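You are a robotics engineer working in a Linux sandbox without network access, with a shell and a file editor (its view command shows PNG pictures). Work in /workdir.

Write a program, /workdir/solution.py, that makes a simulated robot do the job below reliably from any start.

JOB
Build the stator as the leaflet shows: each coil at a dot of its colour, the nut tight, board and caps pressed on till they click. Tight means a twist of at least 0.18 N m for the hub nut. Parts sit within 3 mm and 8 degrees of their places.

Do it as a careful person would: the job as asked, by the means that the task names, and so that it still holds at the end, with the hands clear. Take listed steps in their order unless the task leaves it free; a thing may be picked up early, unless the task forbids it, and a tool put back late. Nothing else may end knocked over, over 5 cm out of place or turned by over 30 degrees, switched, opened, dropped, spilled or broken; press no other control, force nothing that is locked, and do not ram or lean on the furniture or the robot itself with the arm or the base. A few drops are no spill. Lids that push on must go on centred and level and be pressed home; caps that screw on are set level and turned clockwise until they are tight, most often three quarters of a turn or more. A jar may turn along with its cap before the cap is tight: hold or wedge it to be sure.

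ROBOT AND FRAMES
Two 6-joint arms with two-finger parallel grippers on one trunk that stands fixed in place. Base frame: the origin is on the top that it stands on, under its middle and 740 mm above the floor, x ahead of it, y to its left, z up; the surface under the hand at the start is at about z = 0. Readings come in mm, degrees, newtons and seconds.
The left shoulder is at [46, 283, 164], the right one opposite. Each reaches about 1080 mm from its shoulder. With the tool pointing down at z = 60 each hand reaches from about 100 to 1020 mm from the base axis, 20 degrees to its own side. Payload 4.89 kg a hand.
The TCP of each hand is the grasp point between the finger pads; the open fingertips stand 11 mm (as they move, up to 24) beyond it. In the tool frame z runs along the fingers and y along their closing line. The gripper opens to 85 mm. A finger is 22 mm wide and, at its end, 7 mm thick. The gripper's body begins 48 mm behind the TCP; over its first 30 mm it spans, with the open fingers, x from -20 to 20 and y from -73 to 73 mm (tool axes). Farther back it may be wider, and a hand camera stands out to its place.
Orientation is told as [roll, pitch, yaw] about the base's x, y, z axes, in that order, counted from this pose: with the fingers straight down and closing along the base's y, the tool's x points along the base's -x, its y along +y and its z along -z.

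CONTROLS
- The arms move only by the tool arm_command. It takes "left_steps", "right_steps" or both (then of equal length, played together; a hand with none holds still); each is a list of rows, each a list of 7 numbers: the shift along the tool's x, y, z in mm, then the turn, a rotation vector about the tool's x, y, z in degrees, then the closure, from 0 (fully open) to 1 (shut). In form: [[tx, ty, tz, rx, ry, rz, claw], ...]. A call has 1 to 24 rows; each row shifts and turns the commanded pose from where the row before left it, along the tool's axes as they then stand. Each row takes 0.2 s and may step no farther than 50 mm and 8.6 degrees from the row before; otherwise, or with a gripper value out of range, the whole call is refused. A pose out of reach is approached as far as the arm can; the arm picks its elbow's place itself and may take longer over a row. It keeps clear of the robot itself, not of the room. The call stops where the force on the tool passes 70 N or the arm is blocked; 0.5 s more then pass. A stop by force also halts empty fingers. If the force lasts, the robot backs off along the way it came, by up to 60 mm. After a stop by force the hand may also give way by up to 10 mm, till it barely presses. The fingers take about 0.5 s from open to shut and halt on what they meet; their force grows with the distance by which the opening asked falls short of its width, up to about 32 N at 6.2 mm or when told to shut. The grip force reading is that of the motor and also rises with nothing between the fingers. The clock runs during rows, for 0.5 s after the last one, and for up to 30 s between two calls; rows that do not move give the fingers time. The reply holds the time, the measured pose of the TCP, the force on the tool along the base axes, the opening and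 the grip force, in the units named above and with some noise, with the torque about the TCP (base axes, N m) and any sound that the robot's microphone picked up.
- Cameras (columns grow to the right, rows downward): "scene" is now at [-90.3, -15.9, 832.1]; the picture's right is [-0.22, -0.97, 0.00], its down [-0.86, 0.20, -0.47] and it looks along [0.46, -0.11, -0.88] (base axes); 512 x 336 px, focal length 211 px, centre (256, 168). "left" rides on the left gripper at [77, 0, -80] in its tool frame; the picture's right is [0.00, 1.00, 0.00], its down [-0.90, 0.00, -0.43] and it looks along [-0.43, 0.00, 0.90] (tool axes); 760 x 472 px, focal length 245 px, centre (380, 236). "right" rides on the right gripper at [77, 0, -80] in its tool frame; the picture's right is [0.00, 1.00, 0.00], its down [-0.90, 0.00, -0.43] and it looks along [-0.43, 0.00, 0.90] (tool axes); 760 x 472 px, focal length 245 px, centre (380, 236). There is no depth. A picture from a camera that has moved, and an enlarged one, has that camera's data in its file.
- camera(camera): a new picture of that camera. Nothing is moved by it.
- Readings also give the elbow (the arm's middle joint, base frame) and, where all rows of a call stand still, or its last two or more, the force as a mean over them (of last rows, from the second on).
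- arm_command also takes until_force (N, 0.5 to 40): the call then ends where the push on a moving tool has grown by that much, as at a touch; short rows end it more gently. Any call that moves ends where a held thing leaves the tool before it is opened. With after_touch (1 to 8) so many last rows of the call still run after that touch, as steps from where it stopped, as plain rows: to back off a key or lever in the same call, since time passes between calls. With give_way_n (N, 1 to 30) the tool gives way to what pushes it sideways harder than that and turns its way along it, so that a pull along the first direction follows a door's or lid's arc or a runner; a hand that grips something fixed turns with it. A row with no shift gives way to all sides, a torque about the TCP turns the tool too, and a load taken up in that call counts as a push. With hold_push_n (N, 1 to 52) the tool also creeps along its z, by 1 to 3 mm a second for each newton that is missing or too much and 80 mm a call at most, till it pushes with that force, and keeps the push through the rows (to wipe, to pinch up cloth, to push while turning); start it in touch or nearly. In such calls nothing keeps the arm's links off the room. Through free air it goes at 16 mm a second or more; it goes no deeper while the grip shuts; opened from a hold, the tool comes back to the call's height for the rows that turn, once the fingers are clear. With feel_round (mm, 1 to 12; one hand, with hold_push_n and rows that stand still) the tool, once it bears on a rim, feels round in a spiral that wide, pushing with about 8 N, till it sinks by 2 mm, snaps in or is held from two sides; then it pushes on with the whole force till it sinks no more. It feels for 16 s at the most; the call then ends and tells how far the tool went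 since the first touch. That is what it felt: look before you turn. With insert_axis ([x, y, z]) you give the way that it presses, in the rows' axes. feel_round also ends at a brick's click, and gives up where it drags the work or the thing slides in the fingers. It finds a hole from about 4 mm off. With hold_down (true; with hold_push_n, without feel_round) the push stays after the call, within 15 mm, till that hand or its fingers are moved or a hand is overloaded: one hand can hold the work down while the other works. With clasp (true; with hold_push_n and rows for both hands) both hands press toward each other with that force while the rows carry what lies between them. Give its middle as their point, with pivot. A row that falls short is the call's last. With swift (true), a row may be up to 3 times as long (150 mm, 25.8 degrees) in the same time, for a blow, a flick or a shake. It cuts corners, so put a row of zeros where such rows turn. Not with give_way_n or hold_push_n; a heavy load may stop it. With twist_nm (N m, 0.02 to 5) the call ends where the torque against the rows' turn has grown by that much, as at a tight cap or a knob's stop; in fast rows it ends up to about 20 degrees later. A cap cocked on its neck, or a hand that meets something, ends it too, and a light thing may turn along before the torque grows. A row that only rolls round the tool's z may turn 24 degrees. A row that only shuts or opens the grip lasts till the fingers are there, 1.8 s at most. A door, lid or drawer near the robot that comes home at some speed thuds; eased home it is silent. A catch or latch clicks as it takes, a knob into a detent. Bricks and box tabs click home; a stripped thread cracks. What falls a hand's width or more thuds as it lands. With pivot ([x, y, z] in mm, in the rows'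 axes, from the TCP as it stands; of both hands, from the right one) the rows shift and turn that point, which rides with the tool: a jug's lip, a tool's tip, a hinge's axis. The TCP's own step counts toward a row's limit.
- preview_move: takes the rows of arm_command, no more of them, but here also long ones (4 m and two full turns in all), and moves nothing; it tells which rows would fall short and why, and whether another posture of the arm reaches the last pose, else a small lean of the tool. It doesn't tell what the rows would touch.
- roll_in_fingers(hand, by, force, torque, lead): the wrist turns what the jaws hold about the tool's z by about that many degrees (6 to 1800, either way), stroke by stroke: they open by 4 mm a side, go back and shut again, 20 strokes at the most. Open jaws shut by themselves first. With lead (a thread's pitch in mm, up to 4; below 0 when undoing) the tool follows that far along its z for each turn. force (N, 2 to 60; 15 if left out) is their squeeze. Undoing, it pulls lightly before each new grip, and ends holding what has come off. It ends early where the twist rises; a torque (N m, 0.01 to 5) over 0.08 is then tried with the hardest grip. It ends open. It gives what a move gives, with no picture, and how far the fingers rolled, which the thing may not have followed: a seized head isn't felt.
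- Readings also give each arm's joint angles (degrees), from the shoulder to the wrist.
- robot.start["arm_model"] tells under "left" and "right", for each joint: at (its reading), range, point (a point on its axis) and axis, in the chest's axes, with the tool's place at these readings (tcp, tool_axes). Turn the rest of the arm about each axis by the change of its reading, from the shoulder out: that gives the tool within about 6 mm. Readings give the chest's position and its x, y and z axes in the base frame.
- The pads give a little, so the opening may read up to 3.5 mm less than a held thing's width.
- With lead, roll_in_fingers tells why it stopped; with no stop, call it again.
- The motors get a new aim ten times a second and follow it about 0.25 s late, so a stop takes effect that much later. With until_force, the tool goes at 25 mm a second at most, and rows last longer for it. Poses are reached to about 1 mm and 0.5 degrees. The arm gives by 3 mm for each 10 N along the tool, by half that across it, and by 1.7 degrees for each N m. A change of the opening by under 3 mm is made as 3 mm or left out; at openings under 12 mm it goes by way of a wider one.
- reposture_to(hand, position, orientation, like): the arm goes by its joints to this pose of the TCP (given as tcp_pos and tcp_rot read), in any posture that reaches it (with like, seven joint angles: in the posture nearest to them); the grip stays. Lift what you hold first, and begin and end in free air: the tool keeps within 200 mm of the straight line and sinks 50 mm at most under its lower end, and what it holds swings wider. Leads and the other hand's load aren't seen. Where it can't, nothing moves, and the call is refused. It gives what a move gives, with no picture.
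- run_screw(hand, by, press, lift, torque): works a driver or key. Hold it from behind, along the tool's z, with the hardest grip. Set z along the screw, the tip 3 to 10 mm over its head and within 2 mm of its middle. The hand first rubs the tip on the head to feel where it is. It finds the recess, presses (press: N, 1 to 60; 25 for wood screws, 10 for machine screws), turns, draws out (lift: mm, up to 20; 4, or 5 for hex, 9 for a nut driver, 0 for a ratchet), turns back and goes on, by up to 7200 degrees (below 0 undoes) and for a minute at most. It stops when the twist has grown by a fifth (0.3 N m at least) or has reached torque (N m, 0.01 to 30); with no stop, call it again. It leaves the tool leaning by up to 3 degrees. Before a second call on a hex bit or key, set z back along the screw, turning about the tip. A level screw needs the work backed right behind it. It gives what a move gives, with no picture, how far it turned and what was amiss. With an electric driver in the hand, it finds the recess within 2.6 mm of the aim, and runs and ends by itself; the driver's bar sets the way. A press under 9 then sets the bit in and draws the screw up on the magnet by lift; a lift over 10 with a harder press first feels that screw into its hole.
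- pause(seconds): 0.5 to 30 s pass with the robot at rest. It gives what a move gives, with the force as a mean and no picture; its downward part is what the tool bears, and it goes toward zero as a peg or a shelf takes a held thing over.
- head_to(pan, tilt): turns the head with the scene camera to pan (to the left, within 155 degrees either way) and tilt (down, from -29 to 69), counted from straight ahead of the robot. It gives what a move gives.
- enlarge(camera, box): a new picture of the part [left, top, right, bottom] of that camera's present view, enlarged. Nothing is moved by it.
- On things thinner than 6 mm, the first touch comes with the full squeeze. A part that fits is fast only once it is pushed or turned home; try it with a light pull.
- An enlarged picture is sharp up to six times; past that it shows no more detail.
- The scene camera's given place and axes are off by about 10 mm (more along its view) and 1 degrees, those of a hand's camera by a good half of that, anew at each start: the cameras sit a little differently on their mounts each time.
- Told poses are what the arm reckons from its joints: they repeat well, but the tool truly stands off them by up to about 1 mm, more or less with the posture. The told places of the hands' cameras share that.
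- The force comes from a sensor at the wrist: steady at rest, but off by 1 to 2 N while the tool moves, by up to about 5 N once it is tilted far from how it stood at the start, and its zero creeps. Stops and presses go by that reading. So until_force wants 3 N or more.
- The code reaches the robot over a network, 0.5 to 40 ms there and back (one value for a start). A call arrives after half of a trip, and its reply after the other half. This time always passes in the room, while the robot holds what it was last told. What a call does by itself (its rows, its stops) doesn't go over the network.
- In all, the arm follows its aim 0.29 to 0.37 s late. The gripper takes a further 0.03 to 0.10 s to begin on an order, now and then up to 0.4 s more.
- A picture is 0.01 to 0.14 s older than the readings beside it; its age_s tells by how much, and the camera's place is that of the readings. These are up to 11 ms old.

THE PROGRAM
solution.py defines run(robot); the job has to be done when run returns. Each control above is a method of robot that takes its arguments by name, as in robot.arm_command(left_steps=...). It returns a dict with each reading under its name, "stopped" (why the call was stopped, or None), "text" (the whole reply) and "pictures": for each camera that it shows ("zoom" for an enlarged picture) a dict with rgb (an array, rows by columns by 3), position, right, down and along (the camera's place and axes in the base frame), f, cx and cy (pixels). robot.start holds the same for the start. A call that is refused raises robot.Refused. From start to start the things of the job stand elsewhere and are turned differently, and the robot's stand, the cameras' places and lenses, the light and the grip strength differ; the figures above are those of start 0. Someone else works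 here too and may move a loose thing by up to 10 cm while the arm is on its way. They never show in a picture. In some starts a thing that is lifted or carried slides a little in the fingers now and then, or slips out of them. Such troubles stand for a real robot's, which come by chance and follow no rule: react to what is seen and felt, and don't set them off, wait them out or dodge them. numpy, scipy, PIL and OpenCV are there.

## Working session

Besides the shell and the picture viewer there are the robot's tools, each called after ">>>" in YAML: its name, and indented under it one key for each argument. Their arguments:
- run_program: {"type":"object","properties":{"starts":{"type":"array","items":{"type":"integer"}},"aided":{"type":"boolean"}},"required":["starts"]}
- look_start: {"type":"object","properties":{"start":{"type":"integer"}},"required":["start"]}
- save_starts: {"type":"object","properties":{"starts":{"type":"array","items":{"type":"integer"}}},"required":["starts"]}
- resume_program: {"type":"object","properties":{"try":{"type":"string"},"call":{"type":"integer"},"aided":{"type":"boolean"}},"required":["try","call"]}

Start 0 reads:
clock: 0.0
left_tcp_pos: [562.2, 232.8, 334.2]
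left_tcp_rot: [0.0, 0.0, 0.0]
left_contact_force: [0.0, 0.0, 0.0]
left_moment: [0.0, 0.0, 0.0]
left_gripper_width: 85.2
left_grasp_force: 0.0
left_joint angles: [5.9, 3.6, 0.0, 88.1, 91.7, 90.0, 5.9]
left_elbow: [86.2, 410.1, 588.0]
right_tcp_pos: [578.7, -277.1, 299.5]
right_tcp_rot: [0.0, 0.0, 0.0]
right_contact_force: [0.0, 0.0, 0.0]
right_moment: [0.0, 0.0, 0.0]
right_gripper_width: 85.2
right_grasp_force: 0.2
right_joint angles: [1.0, 4.3, 0.0, 92.5, 96.8, 90.0, 1.0]
right_elbow: [92.1, -412.2, 588.0]
chest position: [0.0, 0.1, 163.8]
chest axes: [[1.0, -0.0002, 0.0], [0.0002, 1.0, 0.0], [0.0, 0.0, 1.0]]
head pan, tilt: [-12.9, 61.9]
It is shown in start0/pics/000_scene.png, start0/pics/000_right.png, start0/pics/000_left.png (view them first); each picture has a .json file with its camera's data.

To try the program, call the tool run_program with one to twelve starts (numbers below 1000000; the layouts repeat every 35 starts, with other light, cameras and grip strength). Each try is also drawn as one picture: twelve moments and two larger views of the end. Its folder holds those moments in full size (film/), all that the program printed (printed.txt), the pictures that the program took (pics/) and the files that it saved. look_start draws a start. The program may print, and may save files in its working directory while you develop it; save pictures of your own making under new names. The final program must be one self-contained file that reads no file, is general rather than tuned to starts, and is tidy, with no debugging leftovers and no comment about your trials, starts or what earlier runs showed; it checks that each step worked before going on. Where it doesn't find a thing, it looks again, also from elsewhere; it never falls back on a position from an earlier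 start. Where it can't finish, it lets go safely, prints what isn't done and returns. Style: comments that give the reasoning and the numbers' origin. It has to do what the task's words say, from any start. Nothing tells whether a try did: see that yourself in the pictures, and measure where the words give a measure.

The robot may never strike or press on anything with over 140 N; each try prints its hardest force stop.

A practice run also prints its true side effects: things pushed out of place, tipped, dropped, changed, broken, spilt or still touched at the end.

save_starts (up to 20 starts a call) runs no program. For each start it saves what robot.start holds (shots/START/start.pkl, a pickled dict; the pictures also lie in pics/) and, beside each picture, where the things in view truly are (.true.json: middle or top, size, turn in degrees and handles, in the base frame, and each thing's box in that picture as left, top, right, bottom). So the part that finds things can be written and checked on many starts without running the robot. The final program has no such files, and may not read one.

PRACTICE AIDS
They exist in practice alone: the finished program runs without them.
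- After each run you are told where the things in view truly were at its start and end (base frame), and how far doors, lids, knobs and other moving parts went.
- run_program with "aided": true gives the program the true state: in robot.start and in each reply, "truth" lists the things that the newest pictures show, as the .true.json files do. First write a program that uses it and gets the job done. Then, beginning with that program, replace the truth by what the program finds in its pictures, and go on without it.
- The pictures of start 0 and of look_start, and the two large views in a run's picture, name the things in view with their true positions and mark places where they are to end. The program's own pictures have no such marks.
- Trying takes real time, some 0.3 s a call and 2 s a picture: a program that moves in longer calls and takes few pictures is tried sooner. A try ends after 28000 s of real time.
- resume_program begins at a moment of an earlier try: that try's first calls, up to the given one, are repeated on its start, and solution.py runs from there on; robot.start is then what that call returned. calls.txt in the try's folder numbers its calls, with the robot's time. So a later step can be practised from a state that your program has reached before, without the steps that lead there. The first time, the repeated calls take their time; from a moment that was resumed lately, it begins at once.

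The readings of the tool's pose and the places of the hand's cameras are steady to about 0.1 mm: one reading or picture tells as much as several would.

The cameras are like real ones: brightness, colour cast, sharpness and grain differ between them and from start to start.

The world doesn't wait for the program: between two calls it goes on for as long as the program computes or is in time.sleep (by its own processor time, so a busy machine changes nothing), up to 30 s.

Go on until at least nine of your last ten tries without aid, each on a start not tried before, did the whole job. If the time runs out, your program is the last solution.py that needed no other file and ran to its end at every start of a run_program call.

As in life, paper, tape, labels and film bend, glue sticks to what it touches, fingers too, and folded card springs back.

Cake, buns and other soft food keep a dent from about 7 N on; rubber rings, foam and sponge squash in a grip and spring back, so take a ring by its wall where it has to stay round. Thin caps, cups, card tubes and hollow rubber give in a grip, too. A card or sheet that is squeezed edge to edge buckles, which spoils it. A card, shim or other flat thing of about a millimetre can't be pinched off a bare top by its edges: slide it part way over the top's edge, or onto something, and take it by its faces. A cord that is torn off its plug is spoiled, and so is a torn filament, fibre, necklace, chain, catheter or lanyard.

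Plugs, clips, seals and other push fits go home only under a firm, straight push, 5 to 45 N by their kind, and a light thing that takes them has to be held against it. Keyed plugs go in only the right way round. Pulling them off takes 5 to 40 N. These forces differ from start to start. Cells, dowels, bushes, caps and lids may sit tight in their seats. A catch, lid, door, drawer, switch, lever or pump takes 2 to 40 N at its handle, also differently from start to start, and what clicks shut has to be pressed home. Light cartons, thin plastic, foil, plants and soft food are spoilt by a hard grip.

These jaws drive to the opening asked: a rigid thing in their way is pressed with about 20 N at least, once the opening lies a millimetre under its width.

```bash
cd /workdir; ls -laR . | head -50; for f in start0/pics/*.json; do echo $f; cat $f; echo; done; nproc; free -g; python3 -V
```

```text
.:
total 16
drwxr-xr-x  4 agent agent 4096 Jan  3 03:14 .
drwxr-xr-x 22 root  root  4096 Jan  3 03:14 ..
drwxr-xr-x  2 agent agent 4096 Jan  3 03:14 pics
drwxr-xr-x  3 agent agent 4096 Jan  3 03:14 start0

./pics:
total 8
drwxr-xr-x 2 agent agent 4096 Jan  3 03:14 .
drwxr-xr-x 4 agent agent 4096 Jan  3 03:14 ..

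./start0:
total 12
drwxr-xr-x 3 agent agent 4096 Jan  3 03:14 .
drwxr-xr-x 4 agent agent 4096 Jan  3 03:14 ..
drwxr-xr-x 2 agent agent 4096 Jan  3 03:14 pics

./start0/pics:
total 1244
drwxr-xr-x 2 agent agent   4096 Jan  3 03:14 .
drwxr-xr-x 3 agent agent   4096 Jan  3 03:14 ..
-rw-r--r-- 1 agent agent    192 Jan  1  1970 000_left.json
-rw-r--r-- 1 agent agent 461619 Jan  1  1970 000_left.png
-rw-r--r-- 1 agent agent    193 Jan  1  1970 000_right.json
-rw-r--r-- 1 agent agent 466071 Jan  1  1970 000_right.png
-rw-r--r-- 1 agent agent    196 Jan  1  1970 000_scene.json
-rw-r--r-- 1 agent agent 323542 Jan  1  1970 000_scene.png
start0/pics/000_left.json
{"position": [486.1, 233.4, 413.5], "right": [0.0006, 1.0, 0.0005], "down": [0.9032, -0.0008, 0.4293], "along": [0.4293, 0.0003, -0.9032], "f": 244.9, "cx": 380.0, "cy": 236.0, "age_s": 0.029}
start0/pics/000_right.json
{"position": [502.7, -277.3, 379.5], "right": [0.0006, 1.0, 0.0009], "down": [0.9034, -0.0009, 0.4288], "along": [0.4288, 0.0004, -0.9034], "f": 244.9, "cx": 380.0, "cy": 236.0, "age_s": 0.015}
start0/pics/000_scene.json
{"position": [-90.3, -15.9, 832.1], "right": [-0.2231, -0.9748, 0.0], "down": [-0.8599, 0.1968, -0.4711], "along": [0.4592, -0.1051, -0.8821], "f": 210.8, "cx": 256.0, "cy": 168.0, "age_s": 0.034}
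2
               total        used        free      shared  buff/cache   available
Mem:               3           0           3           0           0           3
Swap:              0           0           0
Python 3.13.15
```

View /workdir/start0/pics/000_scene.png

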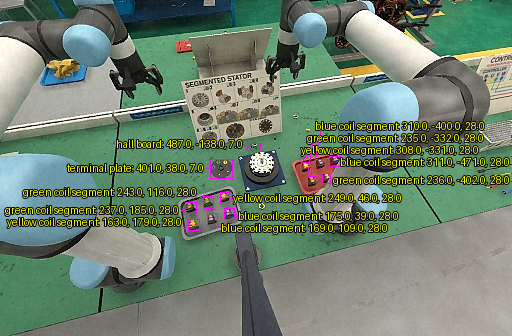

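View /workdir/start0/pics/000_right.png

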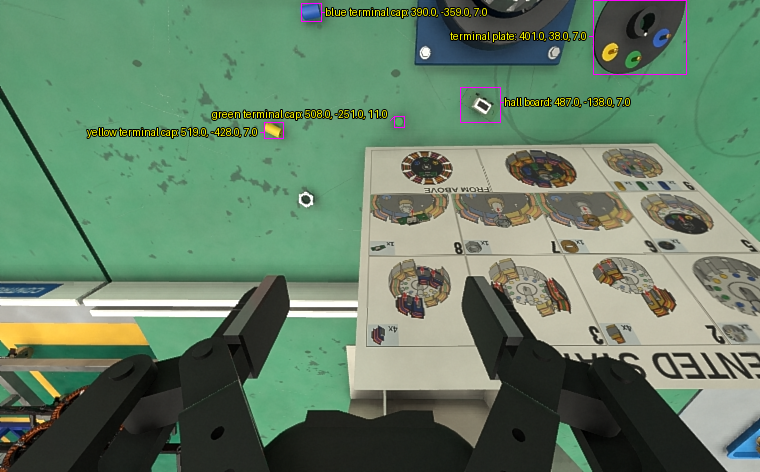

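View /workdir/start0/pics/000_left.png

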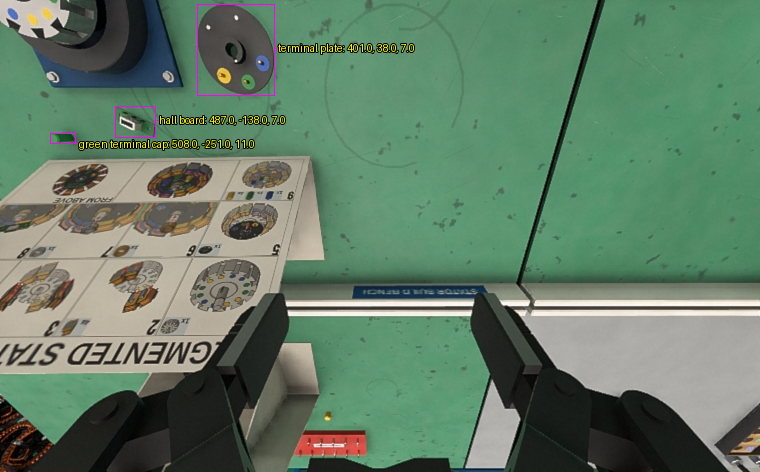

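>>> save_starts:
  starts: [0,1,2,3,4,5,6,7,8,9,10,11,12,13,14,15,16,17,18,19]

```text
shots/0: start.pkl, pics/000_scene.true.json, pics/000_right.true.json, pics/000_left.true.json
shots/1: start.pkl, pics/000_scene.true.json, pics/000_right.true.json, pics/000_left.true.json
shots/2: start.pkl, pics/000_scene.true.json, pics/000_right.true.json, pics/000_left.true.json
shots/3: start.pkl, pics/000_scene.true.json, pics/000_right.true.json, pics/000_left.true.json
shots/4: start.pkl, pics/000_scene.true.json, pics/000_right.true.json, pics/000_left.true.json
shots/5: start.pkl, pics/000_scene.true.json, pics/000_right.true.json, pics/000_left.true.json
shots/6: start.pkl, pics/000_scene.true.json, pics/000_right.true.json, pics/000_left.true.json
shots/7: start.pkl, pics/000_scene.true.json, pics/000_right.true.json, pics/000_left.true.json
shots/8: start.pkl, pics/000_scene.true.json, pics/000_right.true.json, pics/000_left.true.json
shots/9: start.pkl, pics/000_scene.true.json, pics/000_right.true.json, pics/000_left.true.json
shots/10: start.pkl, pics/000_scene.true.json, pics/000_right.true.json, pics/000_left.true.json
shots/11: start.pkl, pics/000_scene.true.json, pics/000_right.true.json, pics/000_left.true.json
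shots/12: start.pkl, pics/000_scene.true.json, pics/000_right.true.json, pics/000_left.true.json
shots/13: start.pkl, pics/000_scene.true.json, pics/000_right.true.json, pics/000_left.true.json
shots/14: start.pkl, pics/000_scene.true.json, pics/000_right.true.json, pics/000_left.true.json
shots/15: start.pkl, pics/000_scene.true.json, pics/000_right.true.json, pics/000_left.true.json
shots/16: start.pkl, pics/000_scene.true.json, pics/000_right.true.json, pics/000_left.true.json
shots/17: start.pkl, pics/000_scene.true.json, pics/000_right.true.json, pics/000_left.true.json
shots/18: start.pkl, pics/000_scene.true.json, pics/000_right.true.json, pics/000_left.true.json
shots/19: start.pkl, pics/000_scene.true.json, pics/000_right.true.json, pics/000_left.true.json
```

>>> look_start:
  start: 1

```text
clock: 0.0
left_tcp_pos: [388.1, -16.2, 355.6]
left_tcp_rot: [0.0, 0.0, 0.0]
left_contact_force: [0.0, 0.0, 0.0]
left_moment: [0.0, 0.0, 0.0]
left_gripper_width: 85.1
left_grasp_force: 0.0
left_joint angles: [38.9, 5.0, 0.0, 83.5, 88.5, 90.0, 38.9]
left_elbow: [84.0, 391.1, 587.0]
right_tcp_pos: [311.8, -783.5, 298.4]
right_tcp_rot: [-0.1, -0.1, 0.1]
right_contact_force: [0.0, 0.0, 0.0]
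right_moment: [0.0, 0.0, 0.0]
right_gripper_width: 85.1
right_grasp_force: 0.1
right_joint angles: [-73.0, -9.3, 0.0, 105.6, 96.4, 90.0, -73.0]
right_elbow: [46.9, -352.0, 582.9]
chest position: [-0.1, 0.1, 164.1]
chest axes: [[1.0, 0.0004, 0.0], [-0.0004, 1.0, 0.0], [0.0, 0.0, 1.0]]
head pan, tilt: [-8.3, 71.7]
pictures: runs/002_start1/pics/000_scene.png, runs/002_start1/pics/000_right.png, runs/002_start1/pics/000_left.png
```

```bash
cd /workdir; cat shots/0/pics/000_scene.true.json; echo; cat shots/0/pics/000_right.true.json; echo; python3 -c "
import pickle
d=pickle.load(open('shots/0/start.pkl','rb'))
for k,v in d.items():
    if k=='pictures':
        for c,p in v.items(): print(c,{a:(b.shape if a=='rgb' else b) for a,b in p.items()})
    else: print(k,repr(v))
"; pip list 2>/dev/null
```

```text
{"time_s": 0.0, "things": [{"name": "yellow coil segment", "centre": [163.0, 179.0, 28.0], "size": [36.0, 36.0, 48.0], "yaw": -178.0, "tilt": 0, "foot_top_z": [4.0, 52.0], "box": [188, 219, 199, 230]}, {"name": "yellow coil segment", "centre": [308.0, -331.0, 28.0], "size": [36.0, 36.0, 48.0], "yaw": -177.0, "tilt": 0, "foot_top_z": [4.0, 52.0], "box": [301, 162, 311, 173]}, {"name": "green coil segment", "centre": [243.0, 116.0, 28.0], "size": [36.0, 36.0, 48.0], "yaw": -175.0, "tilt": 0, "foot_top_z": [4.0, 52.0], "box": [203, 196, 213, 208]}, {"name": "green coil segment", "centre": [236.0, -402.0, 28.0], "size": [36.0, 36.0, 48.0], "yaw": 179.0, "tilt": 0, "foot_top_z": [4.0, 52.0], "box": [322, 173, 330, 183]}, {"name": "blue coil segment", "centre": [175.0, 39.0, 28.0], "size": [36.0, 36.0, 48.0], "yaw": -172.0, "tilt": 0, "foot_top_z": [4.0, 52.0], "box": [224, 208, 234, 219]}, {"name": "blue coil segment", "centre": [311.0, -471.0, 28.0], "size": [36.0, 36.0, 48.0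], "yaw": -178.0, "tilt": 0, "foot_top_z": [4.0, 52.0], "box": [329, 156, 340, 166]}, {"name": "yellow coil segment", "centre": [249.0, 46.0, 28.0], "size": [36.0, 36.0, 48.0], "yaw": -176.0, "tilt": 0, "foot_top_z": [4.0, 52.0], "box": [220, 192, 229, 203]}, {"name": "green coil segment", "centre": [237.0, 185.0, 28.0], "size": [36.0, 36.0, 48.0], "yaw": -173.0, "tilt": 0, "foot_top_z": [4.0, 52.0], "box": [185, 202, 196, 213]}, {"name": "green coil segment", "centre": [235.0, -332.0, 28.0], "size": [36.0, 36.0, 48.0], "yaw": -179.0, "tilt": 0, "foot_top_z": [4.0, 52.0], "box": [307, 176, 317, 187]}, {"name": "blue coil segment", "centre": [169.0, 109.0, 28.0], "size": [36.0, 36.0, 48.0], "yaw": -177.0, "tilt": 0, "foot_top_z": [4.0, 52.0], "box": [207, 213, 217, 225]}, {"name": "blue coil segment", "centre": [310.0, -400.0, 28.0], "size": [36.0, 36.0, 48.0], "yaw": -176.0, "tilt": 0, "foot_top_z": [4.0, 52.0], "box": [315, 159, 325, 169]}, {"name": "terminal plate", "centre": [401.0, 38.0, 7.0], "size": [100.0, 100.0, 14.0], "yaw": 14.0, "tilt": 0, "foot_top_z": [0.0, 14.0], "box": [210, 159, 232, 178]}, {"name": "hall board", "centre": [487.0, -138.0, 7.0], "size": [20.0, 54.0, 15.0], "yaw": -28.0, "tilt": 0, "foot_top_z": [0.0, 15.0], "box": [249, 143, 260, 149]}, {"name": "yellow terminal cap", "centre": [519.0, -428.0, 7.0], "size": [13.0, 13.0, 21.0], "yaw": 63.0, "tilt": 90, "foot_top_z": [0.0, 13.0]}, {"name": "green terminal cap", "centre": [508.0, -251.0, 11.0], "size": [13.0, 13.0, 21.0], "yaw": -66.0, "tilt": 0, "foot_top_z": [0.0, 21.0]}, {"name": "blue terminal cap", "centre": [390.0, -359.0, 7.0], "size": [13.0, 13.0, 21.0], "yaw": 99.0, "tilt": 90, "foot_top_z": [0.0, 13.0]}]}
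{"time_s": 0.0, "things": [{"name": "yellow coil segment", "centre": [163.0, 179.0, 28.0], "size": [36.0, 36.0, 48.0], "yaw": -178.0, "tilt": 0, "foot_top_z": [4.0, 52.0]}, {"name": "yellow coil segment", "centre": [308.0, -331.0, 28.0], "size": [36.0, 36.0, 48.0], "yaw": -177.0, "tilt": 0, "foot_top_z": [4.0, 52.0]}, {"name": "green coil segment", "centre": [243.0, 116.0, 28.0], "size": [36.0, 36.0, 48.0], "yaw": -175.0, "tilt": 0, "foot_top_z": [4.0, 52.0]}, {"name": "green coil segment", "centre": [236.0, -402.0, 28.0], "size": [36.0, 36.0, 48.0], "yaw": 179.0, "tilt": 0, "foot_top_z": [4.0, 52.0]}, {"name": "blue coil segment", "centre": [175.0, 39.0, 28.0], "size": [36.0, 36.0, 48.0], "yaw": -172.0, "tilt": 0, "foot_top_z": [4.0, 52.0]}, {"name": "blue coil segment", "centre": [311.0, -471.0, 28.0], "size": [36.0, 36.0, 48.0], "yaw": -178.0, "tilt": 0, "foot_top_z": [4.0, 52.0]}, {"name": "yellow coil segment", "centre": [249.0, 46.0, 28.0], "size": [36.0, 36.0, 48.0], "yaw": -176.0, "tilt": 0, "foot_top_z": [4.0, 52.0]}, {"name": "green coil segment", "centre": [237.0, 185.0, 28.0], "size": [36.0, 36.0, 48.0], "yaw": -173.0, "tilt": 0, "foot_top_z": [4.0, 52.0]}, {"name": "green coil segment", "centre": [235.0, -332.0, 28.0], "size": [36.0, 36.0, 48.0], "yaw": -179.0, "tilt": 0, "foot_top_z": [4.0, 52.0]}, {"name": "blue coil segment", "centre": [169.0, 109.0, 28.0], "size": [36.0, 36.0, 48.0], "yaw": -177.0, "tilt": 0, "foot_top_z": [4.0, 52.0]}, {"name": "blue coil segment", "centre": [310.0, -400.0, 28.0], "size": [36.0, 36.0, 48.0], "yaw": -176.0, "tilt": 0, "foot_top_z": [4.0, 52.0]}, {"name": "terminal plate", "centre": [401.0, 38.0, 7.0], "size": [100.0, 100.0, 14.0], "yaw": 14.0, "tilt": 0, "foot_top_z": [0.0, 14.0], "box": [593, 0, 686, 74]}, {"name": "hall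 board", "centre": [487.0, -138.0, 7.0], "size": [20.0, 54.0, 15.0], "yaw": -28.0, "tilt": 0, "foot_top_z": [0.0, 15.0], "box": [460, 87, 500, 122]}, {"name": "yellow terminal cap", "centre": [519.0, -428.0, 7.0], "size": [13.0, 13.0, 21.0], "yaw": 63.0, "tilt": 90, "foot_top_z": [0.0, 13.0], "box": [264, 122, 283, 138]}, {"name": "green terminal cap", "centre": [508.0, -251.0, 11.0], "size": [13.0, 13.0, 21.0], "yaw": -66.0, "tilt": 0, "foot_top_z": [0.0, 21.0], "box": [394, 116, 404, 127]}, {"name": "blue terminal cap", "centre": [390.0, -359.0, 7.0], "size": [13.0, 13.0, 21.0], "yaw": 99.0, "tilt": 90, "foot_top_z": [0.0, 13.0], "box": [301, 3, 321, 21]}]}
stopped None
text 'clock: 0.0\nleft_tcp_pos: [562.2, 232.8, 334.2]\nleft_tcp_rot: [0.0, 0.0, 0.0]\nleft_contact_force: [0.0, 0.0, 0.0]\nleft_moment: [0.0, 0.0, 0.0]\nleft_gripper_width: 85.2\nleft_grasp_force: 0.0\nleft_joint angles: [5.9, 3.6, 0.0, 88.1, 91.7, 90.0, 5.9]\nleft_elbow: [86.2, 410.1, 588.0]\nright_tcp_pos: [578.7, -277.1, 299.5]\nright_tcp_rot: [0.0, 0.0, 0.0]\nright_contact_force: [0.0, 0.0, 0.0]\nright_moment: [0.0, 0.0, 0.0]\nright_gripper_width: 85.2\nright_grasp_force: 0.2\nright_joint angles: [1.0, 4.3, 0.0, 92.5, 96.8, 90.0, 1.0]\nright_elbow: [92.1, -412.2, 588.0]\nchest position: [0.0, 0.1, 163.8]\nchest axes: [[1.0, -0.0002, 0.0], [0.0002, 1.0, 0.0], [0.0, 0.0, 1.0]]\nhead pan, tilt: [-12.9, 61.9]'
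clock 0.0
left_tcp_pos [562.2, 232.8, 334.2]
left_tcp_rot [0.0, 0.0, 0.0]
left_contact_force [0.0, 0.0, 0.0]
left_moment [0.0, 0.0, 0.0]
left_gripper_width 85.2
left_grasp_force 0.0
left_joint angles [5.9, 3.6, 0.0, 88.1, 91.7, 90.0, 5.9]
left_elbow [86.2, 410.1, 588.0]
right_tcp_pos [578.7, -277.1, 299.5]
right_tcp_rot [0.0, 0.0, 0.0]
right_contact_force [0.0, 0.0, 0.0]
right_moment [0.0, 0.0, 0.0]
right_gripper_width 85.2
right_grasp_force 0.2
right_joint angles [1.0, 4.3, 0.0, 92.5, 96.8, 90.0, 1.0]
right_elbow [92.1, -412.2, 588.0]
chest position [0.0, 0.1, 163.8]
chest axes [[1.0, -0.0002, 0.0], [0.0002, 1.0, 0.0], [0.0, 0.0, 1.0]]
head pan, tilt [-12.9, 61.9]
scene {'position': array([-90.3, -15.9, 832.1]), 'right': array([-0.2231, -0.9748,  0.    ]), 'down': array([-0.8599,  0.1968, -0.4711]), 'along': array([ 0.4592, -0.1051, -0.8821]), 'f': 210.8, 'cx': 256.0, 'cy': 168.0, 'age_s': 0.034, 'rgb': (336, 512, 3)}
right {'position': array([ 502.7, -277.3,  379.5]), 'right': array([6.e-04, 1.e+00, 9.e-04]), 'down': array([ 9.034e-01, -9.000e-04,  4.288e-01]), 'along': array([ 4.288e-01,  4.000e-04, -9.034e-01]), 'f': 244.9, 'cx': 380.0, 'cy': 236.0, 'age_s': 0.015, 'rgb': (472, 760, 3)}
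left {'position': array([486.1, 233.4, 413.5]), 'right': array([6.e-04, 1.e+00, 5.e-04]), 'down': array([ 9.032e-01, -8.000e-04,  4.293e-01]), 'along': array([ 4.293e-01,  3.000e-04, -9.032e-01]), 'f': 244.9, 'cx': 380.0, 'cy': 236.0, 'age_s': 0.029, 'rgb': (472, 760, 3)}
arm_model {'left': {'at': [5.94, 3.62, 0.0, 88.1, 91.74, 89.98, 5.91], 'range': [[-170.0, 170.0], [-95.0, 112.0], [0.0, 0.0], [2.0, 164.0], [-66.0, 273.0], [-170.0, 170.0], [-175.0, 175.0]], 'point': [[60.0, 420.0, 0.0], [45.7, 282.7, 0.0], [45.7, 282.7, 0.0], [86.0, 410.3, 424.2], [475.7, 369.7, 412.4], [462.6, 243.4, 412.4], [562.1, 233.0, 312.4]], 'axis': [[0.0, 0.0, -1.0], [0.1034, 0.9946, 0.0], [0.0, 0.0, 0.0], [0.1034, 0.9946, 0.0], [-0.1034, -0.9946, 0.0], [0.9946, -0.1034, 0.0003], [-0.0002, 0.0003, 1.0]], 'slides': [False, False, False, False, False, False, False], 'tcp': [562.1, 233.0, 170.4], 'tool_axes': [[-1.0, 0.0004, -0.0002], [0.0004, 1.0, -0.0003], [0.0002, -0.0003, -1.0]]}, 'right': {'at': [0.99, 4.3, 0.0, 92.47, 96.78, 90.0, 1.01], 'range': [[-170.0, 170.0], [-95.0, 112.0], [0.0, 0.0], [2.0, 164.0], [-66.0, 273.0], [-170.0, 170.0], [-175.0, 175.0]], 'point': [[60.0, -420.0, 0.0], [57.6, -282.0, 0.0], [57.6, -282.0, 0.0], [91.8, -412.4, 423.8], [481.0, -405.7, 377.6], [478.8, -278.7, 377.6], [578.8, -277.0, 277.6]], 'axis': [[0.0, 0.0, 1.0], [-0.0173, 0.9999, 0.0], [0.0, 0.0, 0.0], [-0.0173, 0.9999, 0.0], [0.0173, -0.9999, 0.0], [-0.9999, -0.0173, 0.0], [0.0, 0.0001, -1.0]], 'slides': [False, False, False, False, False, False, False], 'tcp': [578.8, -277.0, 135.5], 'tool_axes': [[-1.0, 0.0003, 0.0], [0.0003, 1.0, 0.0001], [0.0, 0.0001, -1.0]]}}
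```

View /workdir/runs/002_start1/pics/000_scene.png

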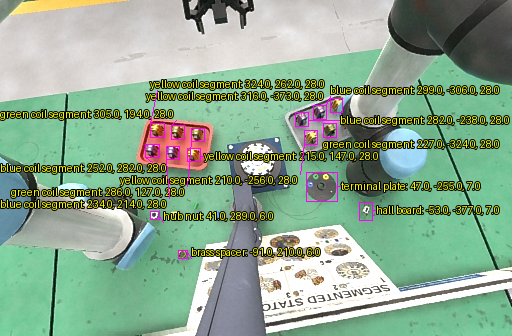

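View /workdir/runs/002_start1/pics/000_left.png

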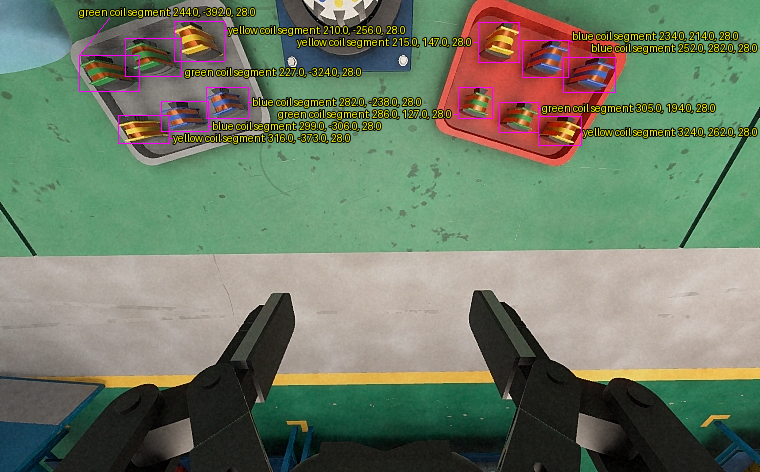

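>>> save_starts:
  starts: [20,21,22,23,24,25,26,27,28,29,30,31,32,33,34,35,36]

```text
shots/20: start.pkl, pics/000_scene.true.json, pics/000_right.true.json, pics/000_left.true.json
shots/21: start.pkl, pics/000_scene.true.json, pics/000_right.true.json, pics/000_left.true.json
shots/22: start.pkl, pics/000_scene.true.json, pics/000_right.true.json, pics/000_left.true.json
shots/23: start.pkl, pics/000_scene.true.json, pics/000_right.true.json, pics/000_left.true.json
shots/24: start.pkl, pics/000_scene.true.json, pics/000_right.true.json, pics/000_left.true.json
shots/25: start.pkl, pics/000_scene.true.json, pics/000_right.true.json, pics/000_left.true.json
shots/26: start.pkl, pics/000_scene.true.json, pics/000_right.true.json, pics/000_left.true.json
shots/27: start.pkl, pics/000_scene.true.json, pics/000_right.true.json, pics/000_left.true.json
shots/28: start.pkl, pics/000_scene.true.json, pics/000_right.true.json, pics/000_left.true.json
shots/29: start.pkl, pics/000_scene.true.json, pics/000_right.true.json, pics/000_left.true.json
shots/30: start.pkl, pics/000_scene.true.json, pics/000_right.true.json, pics/000_left.true.json
shots/31: start.pkl, pics/000_scene.true.json, pics/000_right.true.json, pics/000_left.true.json
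shots/32: start.pkl, pics/000_scene.true.json, pics/000_right.true.json, pics/000_left.true.json
shots/33: start.pkl, pics/000_scene.true.json, pics/000_right.true.json, pics/000_left.true.json
shots/34: start.pkl, pics/000_scene.true.json, pics/000_right.true.json, pics/000_left.true.json
shots/35: start.pkl, pics/000_scene.true.json, pics/000_right.true.json, pics/000_left.true.json
shots/36: start.pkl, pics/000_scene.true.json, pics/000_right.true.json, pics/000_left.true.json
```

```bash
cd /workdir; mkdir -p v; python3 -c "
import cv2,numpy as np,pickle
for g in range(3):
    ims=[]
    for s in range(g*12,g*12+12):
        try:
            d=pickle.load(open(f'shots/{s}/start.pkl','rb'))
        except Exception as e:
            print(e); ims.append(np.zeros((336,512,3),np.uint8)); continue
        im=d['pictures']['scene']['rgb'][:,:,::-1].copy()
        cv2.putText(im,str(s),(5,25),0,0.9,(0,0,255),2)
        ims.append(im)
    cv2.imwrite(f'v/all{g}.png',np.vstack([np.hstack(ims[i*3:i*3+3]) for i in range(4)]))
"; python3 -c "import scipy,cv2,numpy,PIL;print(scipy.__version__,cv2.__version__,numpy.__version__,PIL.__version__)"
```

```text
1.16.1 4.12.0 2.3.5 12.3.0
```

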